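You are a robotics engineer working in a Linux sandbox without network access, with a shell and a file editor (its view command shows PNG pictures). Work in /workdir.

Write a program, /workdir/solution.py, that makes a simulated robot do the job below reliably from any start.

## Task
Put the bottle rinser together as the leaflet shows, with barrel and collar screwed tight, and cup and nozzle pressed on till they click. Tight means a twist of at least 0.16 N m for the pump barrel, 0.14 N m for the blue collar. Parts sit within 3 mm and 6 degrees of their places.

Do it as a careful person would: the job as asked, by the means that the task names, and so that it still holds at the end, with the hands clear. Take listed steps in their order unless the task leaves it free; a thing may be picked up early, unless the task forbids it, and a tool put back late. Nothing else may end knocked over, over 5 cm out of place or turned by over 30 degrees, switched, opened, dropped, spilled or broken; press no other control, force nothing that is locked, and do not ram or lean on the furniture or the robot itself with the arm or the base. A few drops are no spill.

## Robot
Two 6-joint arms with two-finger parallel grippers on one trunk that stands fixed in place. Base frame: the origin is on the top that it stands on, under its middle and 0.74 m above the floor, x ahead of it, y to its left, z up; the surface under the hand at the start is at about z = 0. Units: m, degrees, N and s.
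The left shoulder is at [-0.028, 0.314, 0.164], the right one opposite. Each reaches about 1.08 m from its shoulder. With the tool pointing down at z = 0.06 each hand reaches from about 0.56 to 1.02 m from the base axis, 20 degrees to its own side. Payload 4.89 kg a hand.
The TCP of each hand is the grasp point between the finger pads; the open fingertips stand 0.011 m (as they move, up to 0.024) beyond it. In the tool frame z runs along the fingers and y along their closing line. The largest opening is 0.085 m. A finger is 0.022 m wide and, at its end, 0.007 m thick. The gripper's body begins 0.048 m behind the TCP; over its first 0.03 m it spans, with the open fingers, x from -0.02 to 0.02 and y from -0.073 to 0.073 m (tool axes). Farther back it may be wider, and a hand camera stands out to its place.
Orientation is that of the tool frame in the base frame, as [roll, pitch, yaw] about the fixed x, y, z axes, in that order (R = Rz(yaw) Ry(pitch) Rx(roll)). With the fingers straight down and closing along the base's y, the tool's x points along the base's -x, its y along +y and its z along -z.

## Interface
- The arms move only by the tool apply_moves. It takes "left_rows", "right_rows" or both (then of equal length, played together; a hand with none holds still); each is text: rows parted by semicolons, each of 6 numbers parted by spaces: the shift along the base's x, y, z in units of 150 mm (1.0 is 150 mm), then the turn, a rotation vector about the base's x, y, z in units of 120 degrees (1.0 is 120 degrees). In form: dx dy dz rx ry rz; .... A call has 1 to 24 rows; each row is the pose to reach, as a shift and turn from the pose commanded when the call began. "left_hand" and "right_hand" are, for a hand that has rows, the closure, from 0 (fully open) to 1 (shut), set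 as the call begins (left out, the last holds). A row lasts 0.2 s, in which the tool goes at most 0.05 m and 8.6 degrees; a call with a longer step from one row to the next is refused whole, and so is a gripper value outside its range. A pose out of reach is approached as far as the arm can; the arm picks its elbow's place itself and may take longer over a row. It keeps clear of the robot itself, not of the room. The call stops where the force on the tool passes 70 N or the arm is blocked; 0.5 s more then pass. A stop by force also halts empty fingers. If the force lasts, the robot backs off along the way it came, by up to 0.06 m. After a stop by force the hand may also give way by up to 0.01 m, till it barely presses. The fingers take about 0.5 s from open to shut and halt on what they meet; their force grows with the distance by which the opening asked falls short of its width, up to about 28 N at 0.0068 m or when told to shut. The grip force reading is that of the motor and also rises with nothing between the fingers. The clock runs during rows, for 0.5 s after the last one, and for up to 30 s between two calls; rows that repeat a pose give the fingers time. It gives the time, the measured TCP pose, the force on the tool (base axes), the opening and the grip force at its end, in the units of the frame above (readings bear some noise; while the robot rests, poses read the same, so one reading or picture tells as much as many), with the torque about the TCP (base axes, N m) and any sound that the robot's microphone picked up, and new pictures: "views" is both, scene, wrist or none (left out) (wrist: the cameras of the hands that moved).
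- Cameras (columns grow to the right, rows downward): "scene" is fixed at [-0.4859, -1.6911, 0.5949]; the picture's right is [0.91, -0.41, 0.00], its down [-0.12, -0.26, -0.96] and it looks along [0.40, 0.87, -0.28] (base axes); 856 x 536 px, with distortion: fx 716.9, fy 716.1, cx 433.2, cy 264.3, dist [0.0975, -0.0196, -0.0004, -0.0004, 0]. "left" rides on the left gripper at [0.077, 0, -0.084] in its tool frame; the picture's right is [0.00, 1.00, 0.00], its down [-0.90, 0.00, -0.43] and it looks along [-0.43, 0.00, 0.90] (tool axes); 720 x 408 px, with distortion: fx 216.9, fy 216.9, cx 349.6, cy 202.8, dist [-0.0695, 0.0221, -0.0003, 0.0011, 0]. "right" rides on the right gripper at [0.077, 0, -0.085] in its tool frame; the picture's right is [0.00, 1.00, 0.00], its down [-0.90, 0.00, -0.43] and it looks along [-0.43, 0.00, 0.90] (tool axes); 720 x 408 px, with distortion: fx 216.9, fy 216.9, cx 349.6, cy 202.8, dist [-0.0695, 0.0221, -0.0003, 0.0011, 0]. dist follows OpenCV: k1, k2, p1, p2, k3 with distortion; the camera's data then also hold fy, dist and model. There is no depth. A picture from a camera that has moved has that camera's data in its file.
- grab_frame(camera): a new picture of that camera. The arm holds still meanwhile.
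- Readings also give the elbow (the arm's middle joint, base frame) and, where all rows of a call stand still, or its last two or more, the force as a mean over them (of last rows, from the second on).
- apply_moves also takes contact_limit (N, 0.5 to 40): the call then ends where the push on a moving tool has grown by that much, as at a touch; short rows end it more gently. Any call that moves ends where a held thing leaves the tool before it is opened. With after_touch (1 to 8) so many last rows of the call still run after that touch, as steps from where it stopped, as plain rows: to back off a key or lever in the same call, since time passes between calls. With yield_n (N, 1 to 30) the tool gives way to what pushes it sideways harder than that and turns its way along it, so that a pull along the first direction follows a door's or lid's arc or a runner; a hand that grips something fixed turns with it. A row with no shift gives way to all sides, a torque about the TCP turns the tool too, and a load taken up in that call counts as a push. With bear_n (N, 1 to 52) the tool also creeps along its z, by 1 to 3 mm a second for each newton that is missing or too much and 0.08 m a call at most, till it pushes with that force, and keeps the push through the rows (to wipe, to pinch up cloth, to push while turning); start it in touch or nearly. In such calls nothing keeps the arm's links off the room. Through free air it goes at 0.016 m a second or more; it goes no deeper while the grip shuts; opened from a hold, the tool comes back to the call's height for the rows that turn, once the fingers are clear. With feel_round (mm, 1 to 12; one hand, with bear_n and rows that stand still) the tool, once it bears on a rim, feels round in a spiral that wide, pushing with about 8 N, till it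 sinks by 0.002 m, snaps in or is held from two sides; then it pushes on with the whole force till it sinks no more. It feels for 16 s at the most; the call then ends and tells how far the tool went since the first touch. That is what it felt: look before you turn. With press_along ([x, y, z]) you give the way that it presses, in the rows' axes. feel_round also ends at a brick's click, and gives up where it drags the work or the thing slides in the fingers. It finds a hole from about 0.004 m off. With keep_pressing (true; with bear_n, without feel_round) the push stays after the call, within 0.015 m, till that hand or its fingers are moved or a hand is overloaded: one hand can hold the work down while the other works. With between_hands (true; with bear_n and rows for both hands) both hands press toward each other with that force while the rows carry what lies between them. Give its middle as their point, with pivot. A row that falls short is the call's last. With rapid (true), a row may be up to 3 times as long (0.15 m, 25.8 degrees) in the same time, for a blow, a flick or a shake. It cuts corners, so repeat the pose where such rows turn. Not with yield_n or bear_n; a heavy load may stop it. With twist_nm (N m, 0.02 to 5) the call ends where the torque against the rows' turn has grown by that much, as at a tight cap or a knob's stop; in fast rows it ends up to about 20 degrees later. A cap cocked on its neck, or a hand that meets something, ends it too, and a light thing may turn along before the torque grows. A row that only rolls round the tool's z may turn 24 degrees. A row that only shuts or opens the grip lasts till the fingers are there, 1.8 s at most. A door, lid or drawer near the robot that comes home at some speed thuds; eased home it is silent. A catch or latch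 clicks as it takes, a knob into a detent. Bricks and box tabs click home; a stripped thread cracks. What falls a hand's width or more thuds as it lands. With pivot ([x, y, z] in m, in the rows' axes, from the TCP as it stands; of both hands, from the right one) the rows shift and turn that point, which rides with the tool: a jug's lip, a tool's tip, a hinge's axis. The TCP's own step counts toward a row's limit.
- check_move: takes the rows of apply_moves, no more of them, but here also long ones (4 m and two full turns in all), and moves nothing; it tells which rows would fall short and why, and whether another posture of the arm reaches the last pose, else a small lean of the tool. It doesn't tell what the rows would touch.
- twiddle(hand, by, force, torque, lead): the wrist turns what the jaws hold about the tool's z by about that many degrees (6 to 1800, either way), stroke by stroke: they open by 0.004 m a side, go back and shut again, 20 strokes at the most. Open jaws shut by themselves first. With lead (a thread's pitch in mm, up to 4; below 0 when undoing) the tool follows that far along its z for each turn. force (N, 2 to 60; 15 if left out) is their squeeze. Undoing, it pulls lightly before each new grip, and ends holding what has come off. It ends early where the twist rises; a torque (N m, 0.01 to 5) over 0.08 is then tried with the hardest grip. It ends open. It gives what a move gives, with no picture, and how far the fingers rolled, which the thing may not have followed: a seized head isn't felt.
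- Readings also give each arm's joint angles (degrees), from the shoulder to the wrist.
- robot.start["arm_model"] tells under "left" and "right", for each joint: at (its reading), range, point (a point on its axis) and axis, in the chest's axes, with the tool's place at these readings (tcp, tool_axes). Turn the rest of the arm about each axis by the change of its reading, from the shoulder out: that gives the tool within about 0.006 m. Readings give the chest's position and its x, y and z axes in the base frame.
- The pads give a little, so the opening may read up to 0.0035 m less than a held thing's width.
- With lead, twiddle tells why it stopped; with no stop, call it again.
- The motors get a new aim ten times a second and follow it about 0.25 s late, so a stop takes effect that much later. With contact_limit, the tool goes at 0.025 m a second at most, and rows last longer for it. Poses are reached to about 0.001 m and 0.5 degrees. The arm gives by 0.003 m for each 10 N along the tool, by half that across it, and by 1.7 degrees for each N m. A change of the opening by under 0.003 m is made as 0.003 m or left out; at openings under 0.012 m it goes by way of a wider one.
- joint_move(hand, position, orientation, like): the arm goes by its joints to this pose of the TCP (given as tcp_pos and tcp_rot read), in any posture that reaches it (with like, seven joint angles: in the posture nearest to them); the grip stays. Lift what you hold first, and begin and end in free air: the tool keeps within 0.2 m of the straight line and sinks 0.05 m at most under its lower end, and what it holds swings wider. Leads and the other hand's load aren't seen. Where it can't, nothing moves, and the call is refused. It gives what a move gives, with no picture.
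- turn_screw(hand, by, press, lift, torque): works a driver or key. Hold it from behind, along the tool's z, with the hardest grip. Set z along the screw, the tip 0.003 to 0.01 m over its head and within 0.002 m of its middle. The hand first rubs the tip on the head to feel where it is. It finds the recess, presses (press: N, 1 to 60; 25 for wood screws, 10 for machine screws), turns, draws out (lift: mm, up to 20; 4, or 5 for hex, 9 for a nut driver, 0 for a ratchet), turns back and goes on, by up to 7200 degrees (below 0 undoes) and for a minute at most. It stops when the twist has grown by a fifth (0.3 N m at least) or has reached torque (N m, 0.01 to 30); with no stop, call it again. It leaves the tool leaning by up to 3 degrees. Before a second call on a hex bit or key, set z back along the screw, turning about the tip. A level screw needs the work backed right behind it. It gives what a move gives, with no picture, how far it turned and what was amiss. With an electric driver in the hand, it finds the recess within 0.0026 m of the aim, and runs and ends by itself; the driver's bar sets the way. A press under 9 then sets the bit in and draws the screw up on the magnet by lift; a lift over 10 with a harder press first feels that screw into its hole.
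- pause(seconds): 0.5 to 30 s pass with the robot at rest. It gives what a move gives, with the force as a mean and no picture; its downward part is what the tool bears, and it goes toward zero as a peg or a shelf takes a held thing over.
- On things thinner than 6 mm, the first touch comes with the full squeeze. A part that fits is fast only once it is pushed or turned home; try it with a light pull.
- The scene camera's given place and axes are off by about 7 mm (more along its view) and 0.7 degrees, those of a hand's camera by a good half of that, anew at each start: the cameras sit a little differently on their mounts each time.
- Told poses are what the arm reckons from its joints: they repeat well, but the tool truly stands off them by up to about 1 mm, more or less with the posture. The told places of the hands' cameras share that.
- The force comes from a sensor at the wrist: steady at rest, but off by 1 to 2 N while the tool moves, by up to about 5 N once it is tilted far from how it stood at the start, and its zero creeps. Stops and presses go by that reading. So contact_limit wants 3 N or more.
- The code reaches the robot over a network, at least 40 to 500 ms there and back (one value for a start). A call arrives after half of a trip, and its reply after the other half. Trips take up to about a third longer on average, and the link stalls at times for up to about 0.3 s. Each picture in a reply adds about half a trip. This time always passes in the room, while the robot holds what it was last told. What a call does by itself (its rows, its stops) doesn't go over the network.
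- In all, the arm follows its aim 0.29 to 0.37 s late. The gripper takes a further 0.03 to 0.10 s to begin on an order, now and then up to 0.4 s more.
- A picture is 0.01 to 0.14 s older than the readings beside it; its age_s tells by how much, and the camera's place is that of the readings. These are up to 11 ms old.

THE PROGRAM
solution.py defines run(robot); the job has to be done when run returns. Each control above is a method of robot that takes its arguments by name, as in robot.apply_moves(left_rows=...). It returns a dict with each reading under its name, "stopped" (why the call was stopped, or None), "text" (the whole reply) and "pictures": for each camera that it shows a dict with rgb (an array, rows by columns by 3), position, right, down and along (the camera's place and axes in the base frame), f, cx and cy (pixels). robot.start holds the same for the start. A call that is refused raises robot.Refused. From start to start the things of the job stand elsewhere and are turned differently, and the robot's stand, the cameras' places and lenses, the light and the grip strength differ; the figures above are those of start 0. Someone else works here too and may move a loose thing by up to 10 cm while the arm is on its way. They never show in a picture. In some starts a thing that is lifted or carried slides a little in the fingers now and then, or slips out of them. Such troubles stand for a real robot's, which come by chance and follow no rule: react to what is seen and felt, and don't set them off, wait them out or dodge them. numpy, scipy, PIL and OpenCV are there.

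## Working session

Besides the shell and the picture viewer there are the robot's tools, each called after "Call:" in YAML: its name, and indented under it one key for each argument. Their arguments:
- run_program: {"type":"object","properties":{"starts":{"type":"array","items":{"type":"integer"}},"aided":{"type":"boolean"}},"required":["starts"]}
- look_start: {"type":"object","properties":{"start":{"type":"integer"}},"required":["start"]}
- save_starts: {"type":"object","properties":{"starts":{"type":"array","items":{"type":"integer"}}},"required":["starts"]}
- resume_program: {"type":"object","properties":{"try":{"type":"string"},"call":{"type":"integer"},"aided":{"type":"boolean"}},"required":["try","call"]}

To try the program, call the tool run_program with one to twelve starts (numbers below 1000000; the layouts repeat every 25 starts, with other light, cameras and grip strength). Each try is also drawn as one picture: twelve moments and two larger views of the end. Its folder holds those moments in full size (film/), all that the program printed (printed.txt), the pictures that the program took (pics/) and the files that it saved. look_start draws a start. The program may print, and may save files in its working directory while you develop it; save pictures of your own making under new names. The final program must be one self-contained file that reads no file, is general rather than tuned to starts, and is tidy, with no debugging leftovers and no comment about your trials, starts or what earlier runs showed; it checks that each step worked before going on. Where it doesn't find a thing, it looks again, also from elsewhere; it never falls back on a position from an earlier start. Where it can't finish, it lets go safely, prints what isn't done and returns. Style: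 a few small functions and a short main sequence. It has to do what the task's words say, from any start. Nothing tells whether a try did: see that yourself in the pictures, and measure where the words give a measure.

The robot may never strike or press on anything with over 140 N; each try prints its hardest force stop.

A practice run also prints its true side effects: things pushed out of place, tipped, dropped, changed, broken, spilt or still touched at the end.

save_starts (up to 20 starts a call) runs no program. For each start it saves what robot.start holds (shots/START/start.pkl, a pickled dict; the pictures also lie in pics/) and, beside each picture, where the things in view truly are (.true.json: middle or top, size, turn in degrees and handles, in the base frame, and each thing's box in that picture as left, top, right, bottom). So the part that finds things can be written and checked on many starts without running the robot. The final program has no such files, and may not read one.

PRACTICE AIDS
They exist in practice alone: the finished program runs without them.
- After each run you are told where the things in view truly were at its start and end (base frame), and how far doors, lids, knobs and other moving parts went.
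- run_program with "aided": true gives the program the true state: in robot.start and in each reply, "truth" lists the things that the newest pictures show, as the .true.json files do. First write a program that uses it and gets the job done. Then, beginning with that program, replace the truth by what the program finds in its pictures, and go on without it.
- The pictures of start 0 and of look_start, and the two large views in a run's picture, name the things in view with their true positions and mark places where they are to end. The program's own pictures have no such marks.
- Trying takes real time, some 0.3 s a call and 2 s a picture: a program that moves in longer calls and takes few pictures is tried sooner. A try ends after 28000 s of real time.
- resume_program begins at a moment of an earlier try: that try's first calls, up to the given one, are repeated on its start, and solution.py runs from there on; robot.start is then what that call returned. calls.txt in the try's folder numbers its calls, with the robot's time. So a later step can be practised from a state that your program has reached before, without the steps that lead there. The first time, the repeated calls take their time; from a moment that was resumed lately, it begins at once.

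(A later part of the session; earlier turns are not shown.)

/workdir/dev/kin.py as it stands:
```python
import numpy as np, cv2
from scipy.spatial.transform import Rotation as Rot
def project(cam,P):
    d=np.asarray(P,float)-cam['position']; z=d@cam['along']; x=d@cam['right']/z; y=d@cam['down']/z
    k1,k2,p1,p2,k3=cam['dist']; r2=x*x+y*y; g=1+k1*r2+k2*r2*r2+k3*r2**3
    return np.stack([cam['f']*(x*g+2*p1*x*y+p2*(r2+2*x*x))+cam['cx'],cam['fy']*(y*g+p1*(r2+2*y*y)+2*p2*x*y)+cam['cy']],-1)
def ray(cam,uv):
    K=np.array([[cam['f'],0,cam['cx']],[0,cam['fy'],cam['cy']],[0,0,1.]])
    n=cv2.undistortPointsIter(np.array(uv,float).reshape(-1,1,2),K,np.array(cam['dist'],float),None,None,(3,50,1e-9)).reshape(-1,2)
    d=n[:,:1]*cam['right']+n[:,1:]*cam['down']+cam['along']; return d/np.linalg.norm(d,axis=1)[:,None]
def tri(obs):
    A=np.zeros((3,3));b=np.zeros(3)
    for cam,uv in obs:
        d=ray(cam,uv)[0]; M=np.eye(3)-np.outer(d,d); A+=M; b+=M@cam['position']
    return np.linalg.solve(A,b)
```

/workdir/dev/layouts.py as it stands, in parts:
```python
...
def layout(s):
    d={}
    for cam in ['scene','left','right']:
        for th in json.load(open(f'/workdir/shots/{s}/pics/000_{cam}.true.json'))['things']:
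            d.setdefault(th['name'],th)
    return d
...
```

View /tmp/a.png

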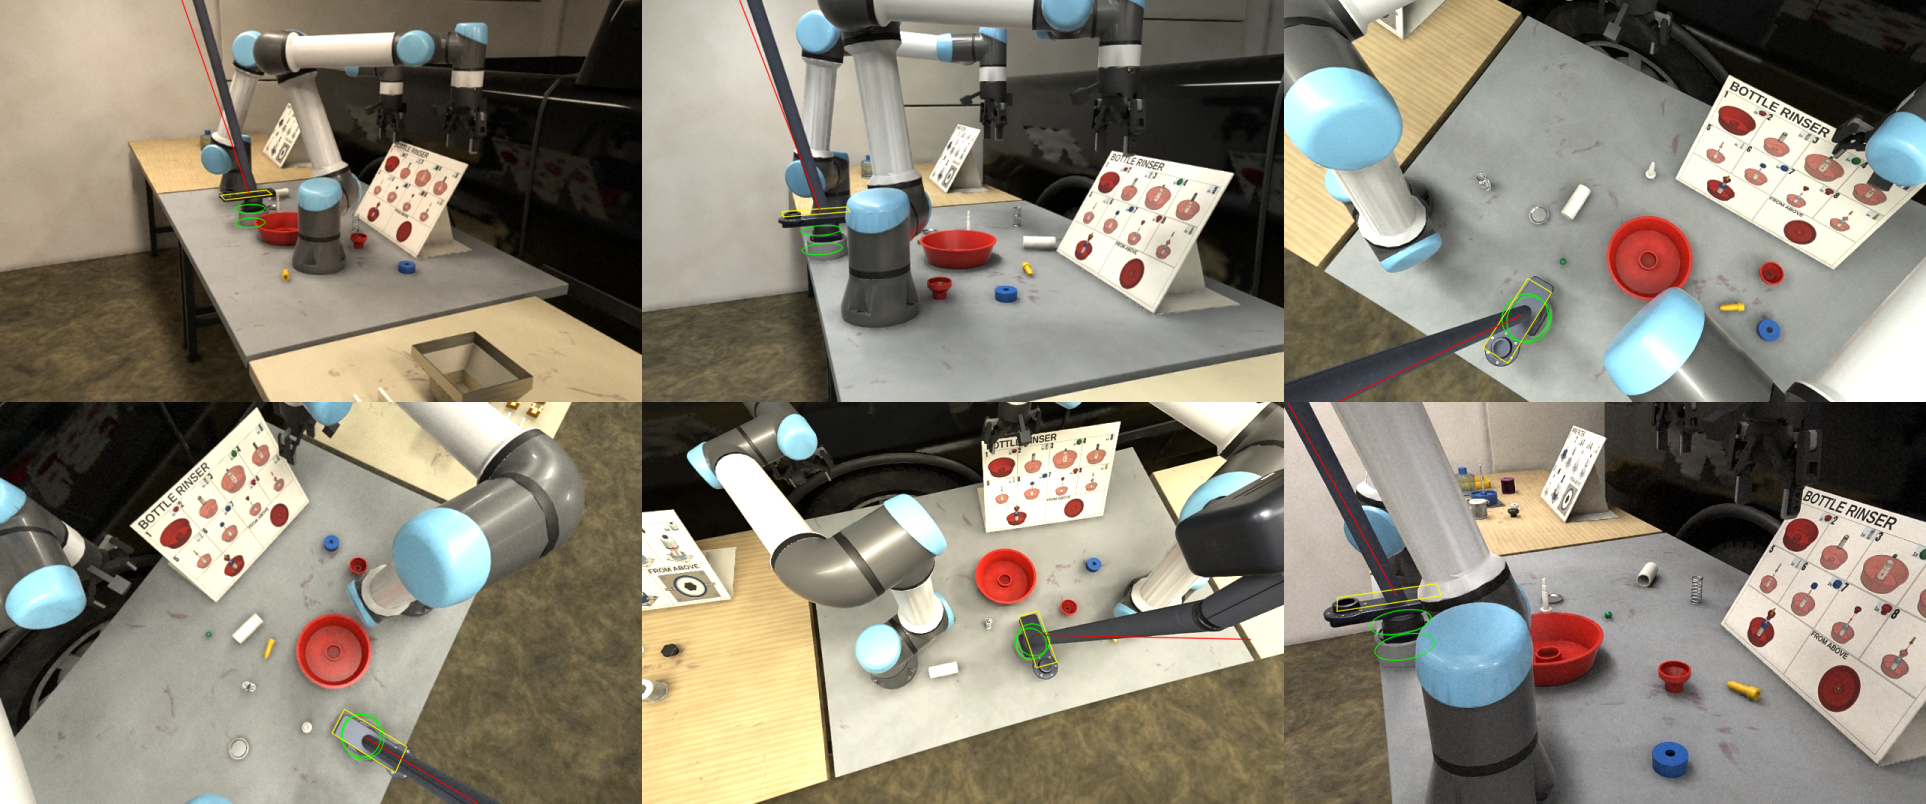

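```bash
cd /workdir; cat > dev/s1_geometry.py <<'E'
"""Puts the bottle rinser together with two arms and their hand cameras."""
from dataclasses import dataclass, field

import cv2
import numpy as np
from scipy.ndimage import gaussian_filter1d, map_coordinates
from scipy.spatial.distance import cdist
from scipy.spatial.transform import Rotation

MM = 0.001
X, Y, Z = np.eye(3)
HANDS = ("left", "right")


class Trouble(Exception):
    """A step did not work."""


# ---------------------------------------------------------------- poses (4 x 4 matrices)

def frame(at=(0, 0, 0), turn=(0, 0, 0)):
    """The pose at a place, turned by a rotation vector in degrees."""
    pose = np.eye(4)
    pose[:3, :3] = Rotation.from_rotvec(np.radians(turn)).as_matrix()
    pose[:3, 3] = at
    return pose


def frame_along(at, axis, side=None):
    """The pose whose z runs along `axis` and whose y is as near to `side` as can be."""
    z = unit(axis)
    if side is None:
        side = Y if abs(z[1]) < 0.9 else X
    x = unit(np.cross(side, z))
    pose = frame(at)
    pose[:3, :3] = np.column_stack([x, np.cross(z, x), z])
    return pose


def inverse(pose):
    return np.linalg.inv(pose)


def place(pose, points):
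    return np.asarray(points) @ pose[:3, :3].T + pose[:3, 3]


def unit(vectors):
    return vectors / (np.linalg.norm(vectors, axis=-1, keepdims=True) + 1e-12)


def turn_between(start, end):
    """The rotation vector, in degrees, that turns one pose into another."""
    return Rotation.from_matrix(end[:3, :3] @ start[:3, :3].T).as_rotvec(degrees=True)


def distance(a, b):
    return np.linalg.norm(a[:3, 3] - b[:3, 3])


def lean(a, b=np.eye(4)):
    """The angle in degrees between the z axes of two poses."""
    return np.degrees(np.arccos(np.clip(a[:3, 2] @ b[:3, 2], -1, 1)))


def heading(degrees):
    return np.array([np.cos(np.radians(degrees)), np.sin(np.radians(degrees)), 0])


def shifted(pose, by):
    return frame(by) @ pose
E
cat > /tmp/z.py <<'E'
import pickle,cv2,numpy as np
L=[('010_start1/v018_end',(290,80,410,280)),('010_start1/v015_noz',(290,90,410,290)),('008_start1/v016_plungerin',(290,130,410,330)),('009_start1/v003_collar',(290,120,410,320)),('008_start1/v013_plunger',(290,130,410,330)),('008_start1/v008_spring',(290,130,410,330))]
ims=[cv2.resize(cv2.convertScaleAbs(pickle.load(open(f'/workdir/runs/{f}.pkl','rb'))['rgb'][b[1]:b[3],b[0]+15:b[2]-15,::-1],alpha=1.3),None,fx=3.6,fy=3.6,interpolation=cv2.INTER_CUBIC) for f,b in L]
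cv2.imwrite('/tmp/a.png',np.hstack(ims))
E
python3 /tmp/z.py
```

```text
(no output)
```

View /tmp/a.png

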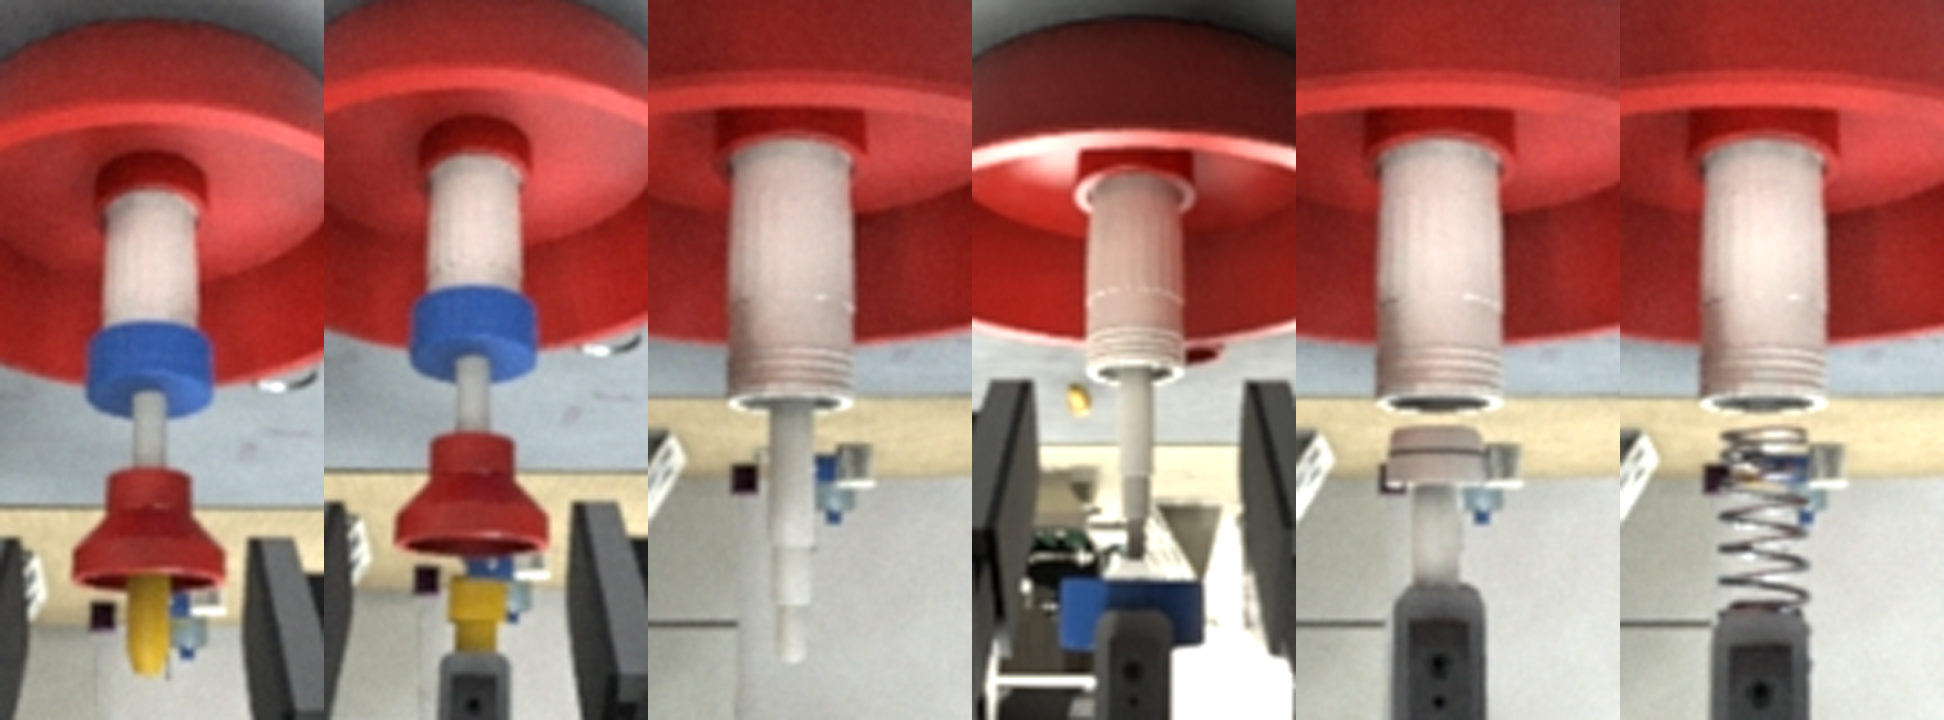

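```bash
cd /workdir; cat > dev/s2_things.py <<'E'


# ---------------------------------------------------------------- the things on the table

class Part:
    """A solid of revolution about its own z axis, which points up once it is assembled."""

    def __init__(self, name, colour, profile):
        self.name, self.colour = name, colour
        self.profile = np.array(profile, float) * MM
        self.radius, self.height = self.profile.max(axis=0)
        self.middle = self.height / 2 * Z
        self.span = np.hypot(self.radius, self.height / 2)

    def gap(self, points):
        """Signed distance of points, given in the part's own frame, from its surface."""
        flat = np.stack([np.hypot(points[..., 0], points[..., 1]), points[..., 2]], -1)[..., None, :]
        start, end = self.profile, np.roll(self.profile, -1, axis=0)
        keep = start[:, 0] + end[:, 0] > 0
        start, end = start[keep], end[keep]
        side, off = end - start, flat - start
        share = np.clip((off * side).sum(-1) / (side * side).sum(-1), 0, 1)
        gap = np.linalg.norm(off - share[..., None] * side, axis=-1).min(-1)
        crosses = (start[:, 1] > flat[..., 1]) != (end[:, 1] > flat[..., 1])
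        crosses &= (off[..., 1] * side[:, 0] - off[..., 0] * side[:, 1]) * side[:, 1] > 0
        return np.where(crosses.sum(-1) % 2, -gap, gap)

    def balls(self):
        """Spheres (x, y, z, radius) that roughly fill the part."""
        count = int(np.ceil(self.height / self.radius))
        reach = min(self.radius, self.height / 2)
        return np.array([[0, 0, z, self.radius] for z in np.linspace(reach, self.height - reach, count)])


BASIN = Part("basin", "red", [(0, 0), (78, 0), (92, 48), (95, 48), (95, 52), (89, 52), (75, 5), (21, 5),
                              (21, 19), (17.5, 19), (17.5, 5), (0, 5)])
BARREL = Part("barrel", "white", [(0, 0), (17, 0), (17, 85), (13.5, 85), (13.5, 6), (0, 6)])
BALL = Part("ball", "green", [(8 * np.sin(a), 8 - 8 * np.cos(a)) for a in np.linspace(0, np.pi, 13)])
SPRING = Part("spring", "steel", [(0, 0), (12, 0), (12, 60), (0, 60)])
PLUNGER = Part("plunger", "white", [(0, 0), (11, 0), (12.5, 3), (12.5, 14), (6, 14), (6, 55), (4.5, 55),
                                    (4.5, 69), (3.5, 69), (3.5, 80), (2, 82), (0, 82)])
COLLAR = Part("collar", "blue", [(17.5, 0), (23, 0), (23, 20), (6.5, 20), (6.5, 14), (17.5, 14)])
CUP = Part("cup", "red", [(5, 0), (13, 0), (13, 14), (25, 28), (25, 36), (22, 36), (22, 29), (10, 14), (5, 14)])
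NOZZLE = Part("nozzle", "yellow", [(4, 0), (9.5, 0), (9.5, 14), (7, 14), (7, 42), (4, 52), (0, 52), (0, 13), (4, 13)])
DISH = Part("dish", "steel", [(0, 0), (20, 0), (24, 7), (22, 7), (19, 1.5), (0, 1.5)])
LOOSE = (BARREL, BALL, SPRING, PLUNGER, COLLAR, CUP, NOZZLE)

# The leaflet is a tent; its frame lies under the middle of its printed side's lower edge, x to the back.
LEAFLET_HALF, LEAFLET_TOP, LEAFLET_DEPTH = 0.21, (0.135, 0.265), 0.2


def leaflet_gap(points):
    """Signed distance (or less) of points, given in the leaflet's frame, from the leaflet."""
    x, y, z = np.moveaxis(points, -1, 0)
    back, top = LEAFLET_TOP
    face = (z * back - x * top) / np.hypot(back, top)
    side_view = np.maximum.reduce([face, -x, x - LEAFLET_DEPTH, z - top])
    across = np.abs(y) - LEAFLET_HALF
    return np.where((side_view > 0) & (across > 0), np.hypot(side_view, across), np.maximum(side_view, across))
E
cat > dev/s3_robot.py <<'E'


# ---------------------------------------------------------------- the robot's shape and joints

SHOULDER = np.array([0.06, -0.42, 0.164])  # of the right arm; the left one is its mirror image
UPPER_ARM, FOREARM, WRIST_AHEAD, WRIST_ASIDE, HAND = 0.425, 0.392, 0.1, 0.134, 0.242
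JOINT_LOW = np.array([-167, -90, 12, -62, 15, -172])
JOINT_HIGH = np.array([167, 108, 161, 268, 165, 172])
POINTING_DOWN = frame(turn=(0, 180, 0))
MIRROR = {"left": np.diag([1.0, -1, 1, 1]), "right": np.eye(4)}
OPEN = 0.085


def other(hand):
    return "left" if hand == "right" else "right"


def chain(start, end, radius):
    """Spheres (x, y, z, radius) that fill a rod."""
    count = int(np.ceil(np.linalg.norm(np.subtract(end, start)) / (0.75 * radius))) + 1
    return np.column_stack([np.linspace(start, end, count), np.full(count, radius)])


POLE = np.vstack([chain((0, 0, 0.012), (0, 0, 0.03), 0.052), chain((-0.085, 0, 0.08), (0.055, 0, 0.08), 0.034),
                  chain((0.005, 0, 0.09), (-0.17, 0, 0.8), 0.028), chain((-0.17, 0, 0.88), (-0.2, 0, 1.05), 0.1)])
LINKS = [np.vstack([chain((0, 0, -0.15), (0, 0, -0.13), 0.079), chain((0, 0, -0.09), (0, 0, 0.012), 0.067)]),
         np.vstack([chain((0, 0.07, 0), (0, 0.15, 0), 0.067), chain((0, 0.138, 0.05), (0, 0.138, 0.37), 0.054)]),
         np.vstack([chain((0, 0.02, 0), (0, 0.15, 0), 0.067), chain((0, 0.007, 0.06), (0, 0.007, 0.35), 0.045)]),
         np.vstack([chain((0, -0.01, 0), (0, 0.09, 0), 0.045), chain((-0.018, 0.134, 0), (0.06, 0.134, 0), 0.045)]),
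         chain((0, 0, 0.018), (0, 0, -0.1), 0.045)]


def fingertip(width):
    """How far the fingertips stand beyond the TCP at this opening."""
    return np.sqrt(0.057 ** 2 - (width / 2 - 0.005) ** 2) - 0.032


def hand_balls(width):
    """Spheres that fill the gripper and its camera, in the tool frame."""
    y, tip = width / 2, fingertip(width)
    pin, knuckle = (0, y + 0.024, tip - 0.052), (0, 0.058, -0.063 - 0.28 * width)
    pad = [[x, y + 0.0037, tip - back, 0.0037] for x in (-0.0075, 0, 0.0075) for back in np.arange(0.0035, 0.04, 0.007)]
    finger = np.vstack([pad, [[0, y + 0.011, tip - 0.035, 0.0115], [0, y + 0.013, tip - 0.048, 0.015]],
                        np.column_stack([np.linspace(pin, knuckle, 4), np.full(4, 0.013)]),
                        [[0, y / 2 + 0.014, -0.062, 0.02], [0, 0.043, -0.08, 0.016]]])
    body = [[0, 0, -0.115, 0.043], [0, 0, -0.092, 0.04], [-0.04, 0, -0.085, 0.027], [-0.04, 0, -0.11, 0.027],
            [0.053, 0, -0.108, 0.015], [0.081, 0, -0.095, 0.021]]
    return np.vstack([finger, finger * (1, -1, 1, 1), body])


def link_frames(hand, joints):
    """Poses (n, 6, 4, 4) of the five links and the tool for n rows of joint angles."""
    joints = np.atleast_2d(joints)
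    steps = [(SHOULDER, Z, joints[:, 0]), ((0, 0, 0), Y, joints[:, 1]), ((0, 0, UPPER_ARM), Y, joints[:, 2]),
             ((0, 0, FOREARM), Y, -joints[:, 3]), ((WRIST_AHEAD, WRIST_ASIDE, 0), X, 90 - joints[:, 4]),
             ((0, 0, -HAND), Z, -joints[:, 5])]
    pose, frames = MIRROR[hand], []
    for offset, axis, angles in steps:
        step = np.tile(frame(offset), (len(joints), 1, 1))
        step[:, :3, :3] = Rotation.from_rotvec(np.radians(angles)[:, None] * axis).as_matrix()
        pose = pose @ step
        frames.append(pose)
    frames[-1] = pose @ POINTING_DOWN @ MIRROR[hand]
    return np.stack(frames, axis=1)


def joints_for(hand, poses):
    """Joint angles (n, 6) that give n tool poses; a row is NaN where the pose is out of reach."""
    poses = MIRROR[hand] @ np.reshape(poses, (-1, 4, 4)) @ MIRROR[hand]
    wrist = poses[:, :3, 3] - HAND * poses[:, :3, 2] - SHOULDER
    ahead = np.sqrt(np.maximum(wrist[:, 0] ** 2 + wrist[:, 1] ** 2 - WRIST_ASIDE ** 2, 1e-9))
    swing = (np.arctan2(wrist[:, 1], wrist[:, 0]) - np.arctan2(WRIST_ASIDE, ahead) + np.pi) % (2 * np.pi) - np.pi
    rest = Rotation.from_rotvec(-swing[:, None] * Z).as_matrix() @ poses[:, :3, :3] @ POINTING_DOWN[:3, :3]
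    pitch, roll = np.arctan2(rest[:, 0, 2], rest[:, 2, 2]), -np.arcsin(np.clip(rest[:, 1, 2], -1, 1))
    out, up = ahead - WRIST_AHEAD * np.cos(pitch), wrist[:, 2] + WRIST_AHEAD * np.sin(pitch)
    elbow = np.arccos(np.clip((out ** 2 + up ** 2 - UPPER_ARM ** 2 - FOREARM ** 2) / (2 * UPPER_ARM * FOREARM), -1, 1))
    lift = np.arctan2(out, up) - np.arctan2(FOREARM * np.sin(elbow), UPPER_ARM + FOREARM * np.cos(elbow))
    joints = np.degrees(np.column_stack([swing, lift, elbow, lift + elbow - pitch, np.pi / 2 - roll,
                                         -np.arctan2(rest[:, 1, 0], rest[:, 1, 1])]))
    joints[(ahead < 0.08) | (joints < JOINT_LOW).any(1) | (joints > JOINT_HIGH).any(1)] = np.nan
    return joints


def arm_balls(hand, joints, carried):
    """Centres (n, m, 3), radii (m) and link numbers (m) of the spheres that fill an arm and what it carries."""
    frames, groups = link_frames(hand, joints), LINKS + [carried]
    centres = [balls[:, :3] @ frames[:, k, :3, :3].transpose(0, 2, 1) + frames[:, k, None, :3, 3]
               for k, balls in enumerate(groups)]
    links = np.repeat(np.arange(6), [len(balls) for balls in groups])
    return np.concatenate(centres, axis=1), np.vstack(groups)[:, 3], links
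E
cat > dev/build.sh <<'E'
#!/bin/bash
cd /workdir/dev; cat s[0-9]_*.py > rinser.py
E
chmod +x dev/build.sh; dev/build.sh
cat > /tmp/p.py <<'E'
import sys; sys.path.insert(0,'/workdir/dev')
from kin import *; import pickle
from rinser import *
from layouts import layout
tiles=[]
for s in (0,18,12,22):
    d=pickle.load(open(f'/workdir/shots/{s}/start.pkl','rb')); cam=d['pictures']['scene']
    im=cv2.convertScaleAbs(cam['rgb'][:,:,::-1],alpha=1.6,beta=10)
    def L(P,c=(0,255,0)): cv2.polylines(im,[np.round(project(cam,P)*16).astype(np.int32)],False,c,1,cv2.LINE_AA,4)
    balls=[POLE]
    for h in HANDS:
        q=np.delete(d[h+'_joint angles'],2); T=link_frames(h,q)[0,5]
        print(np.round(T[:3,3]-d[h+'_tcp_pos'],4),np.round(joints_for(h,T)-q,2))
        c,r,l=arm_balls(h,q,hand_balls(OPEN)); balls.append(np.c_[c[0],r])
    m=np.zeros(im.shape[:2],np.uint8)
    for b in np.vstack(balls):
        v=unit(b[:3]-cam['position'])
        if v@cam['along']<.6: continue
        F=frame_along(b[:3],v); a=np.linspace(0,6.28,24)
        cv2.fillPoly(m,[np.round(project(cam,place(F,np.c_[np.cos(a),np.sin(a),0*a]*b[3]))).astype(np.int32)],255)
    cv2.drawContours(im,cv2.findContours(m,cv2.RETR_LIST,cv2.CHAIN_APPROX_NONE)[0],-1,(0,255,0),1)
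    t=layout(s)['leaflet']; F=frame([*t['centre'][:2],0],(0,0,t['yaw']+90))@frame((-.0965,0,0))
    for y in(-.21,.21): L(place(F,[[0,y,0],[.135,y,.265],[.135,-y,.265],[.135,y,.265],[.193,y,0],[0,y,0],[0,-y,0]]),(0,0,255))
    tiles.append(im)
cv2.imwrite('/tmp/a.png',np.vstack([np.hstack(tiles[:2]),np.hstack(tiles[2:])]))
print(len(r))
E
python3 /tmp/p.py
```

```text
[ 0.0002  0.0002 -0.0002] [[ 0.  0. -0.  0.  0.  0.]]
[0.0002 0.     0.    ] [[-0.  0.  0.  0. -0.  0.]]
[-0.0006 -0.0001  0.0002] [[-0.  0. -0.  0.  0. -0.]]
[ 0.0004 -0.0001  0.0006] [[-0.  0. -0.  0. -0. -0.]]
[-0.     -0.0003 -0.0002] [[-0. -0.  0.  0.  0. -0.]]
[-0.0003  0.0003 -0.0004] [[ 0. -0.  0.  0.  0.  0.]]
[-0.0001 -0.0002  0.0002] [[-0.  0.  0.  0.  0. -0.]]
[ 0.      0.0003 -0.0002] [[0. 0. 0. 0. 0. 0.]]
103
```

View /tmp/a.png

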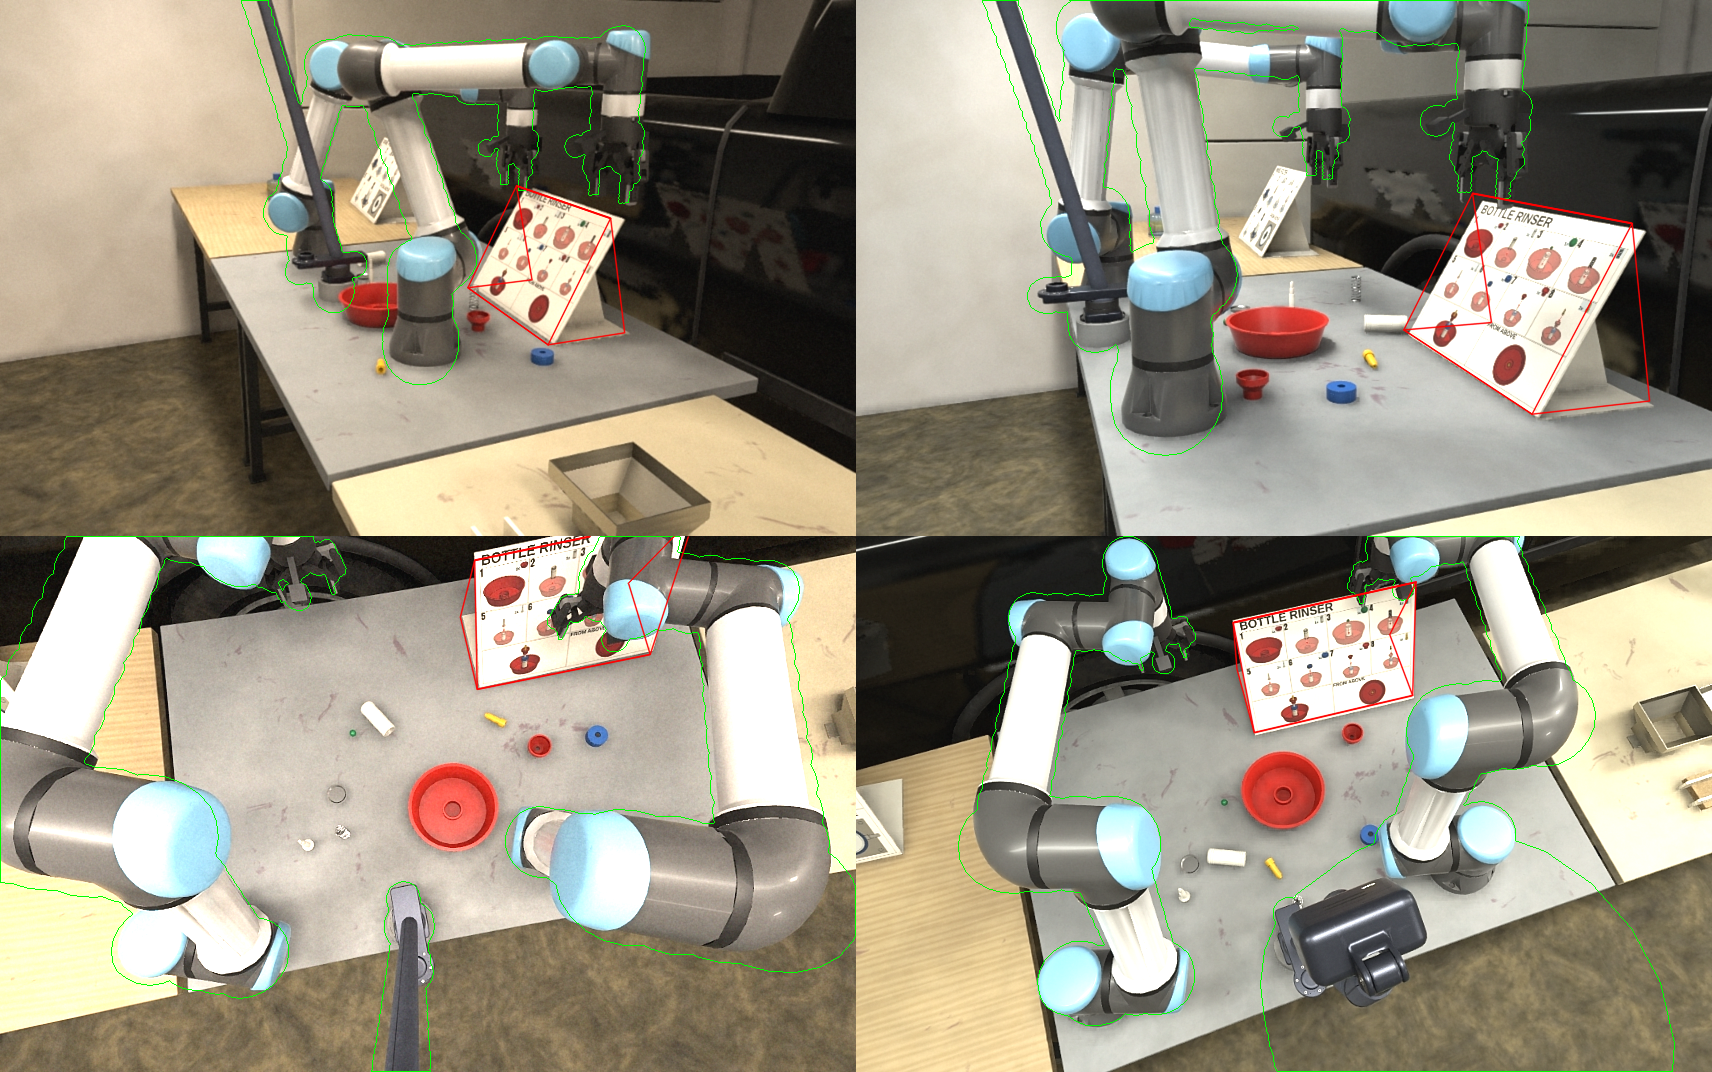

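```bash
cd /workdir; ls; ls dev runs; cat dev/s1_geometry.py
```

```text
dev
pics
runs
shots
solution.py
start0
dev:
__pycache__
build.sh
kin.py
layouts.py
mont.py
patch.py
rinser.py
s1_geometry.py
s2_things.py
s3_robot.py
xlib.py

runs:
003_start1
004_start1
005_start1
006_start1
007_start1
008_start1
009_start1
010_start1
"""Puts the bottle rinser together with two arms and their hand cameras."""
from dataclasses import dataclass, field

import cv2
import numpy as np
from scipy.ndimage import gaussian_filter1d, map_coordinates
from scipy.spatial.distance import cdist
from scipy.spatial.transform import Rotation

MM = 0.001
X, Y, Z = np.eye(3)
HANDS = ("left", "right")


class Trouble(Exception):
    """A step did not work."""


# ---------------------------------------------------------------- poses (4 x 4 matrices)

def frame(at=(0, 0, 0), turn=(0, 0, 0)):
    """The pose at a place, turned by a rotation vector in degrees."""
    pose = np.eye(4)
    pose[:3, :3] = Rotation.from_rotvec(np.radians(turn)).as_matrix()
    pose[:3, 3] = at
    return pose


def frame_along(at, axis, side=None):
    """The pose whose z runs along `axis` and whose y is as near to `side` as can be."""
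    z = unit(axis)
    if side is None:
        side = Y if abs(z[1]) < 0.9 else X
    x = unit(np.cross(side, z))
    pose = frame(at)
    pose[:3, :3] = np.column_stack([x, np.cross(z, x), z])
    return pose


def inverse(pose):
    return np.linalg.inv(pose)


def place(pose, points):
    return np.asarray(points) @ pose[:3, :3].T + pose[:3, 3]


def unit(vectors):
    return vectors / (np.linalg.norm(vectors, axis=-1, keepdims=True) + 1e-12)


def turn_between(start, end):
    """The rotation vector, in degrees, that turns one pose into another."""
    return Rotation.from_matrix(end[:3, :3] @ start[:3, :3].T).as_rotvec(degrees=True)


def distance(a, b):
    return np.linalg.norm(a[:3, 3] - b[:3, 3])


def lean(a, b=np.eye(4)):
    """The angle in degrees between the z axes of two poses."""
    return np.degrees(np.arccos(np.clip(a[:3, 2] @ b[:3, 2], -1, 1)))


def heading(degrees):
    return np.array([np.cos(np.radians(degrees)), np.sin(np.radians(degrees)), 0])


def shifted(pose, by):
    return frame(by) @ pose
```

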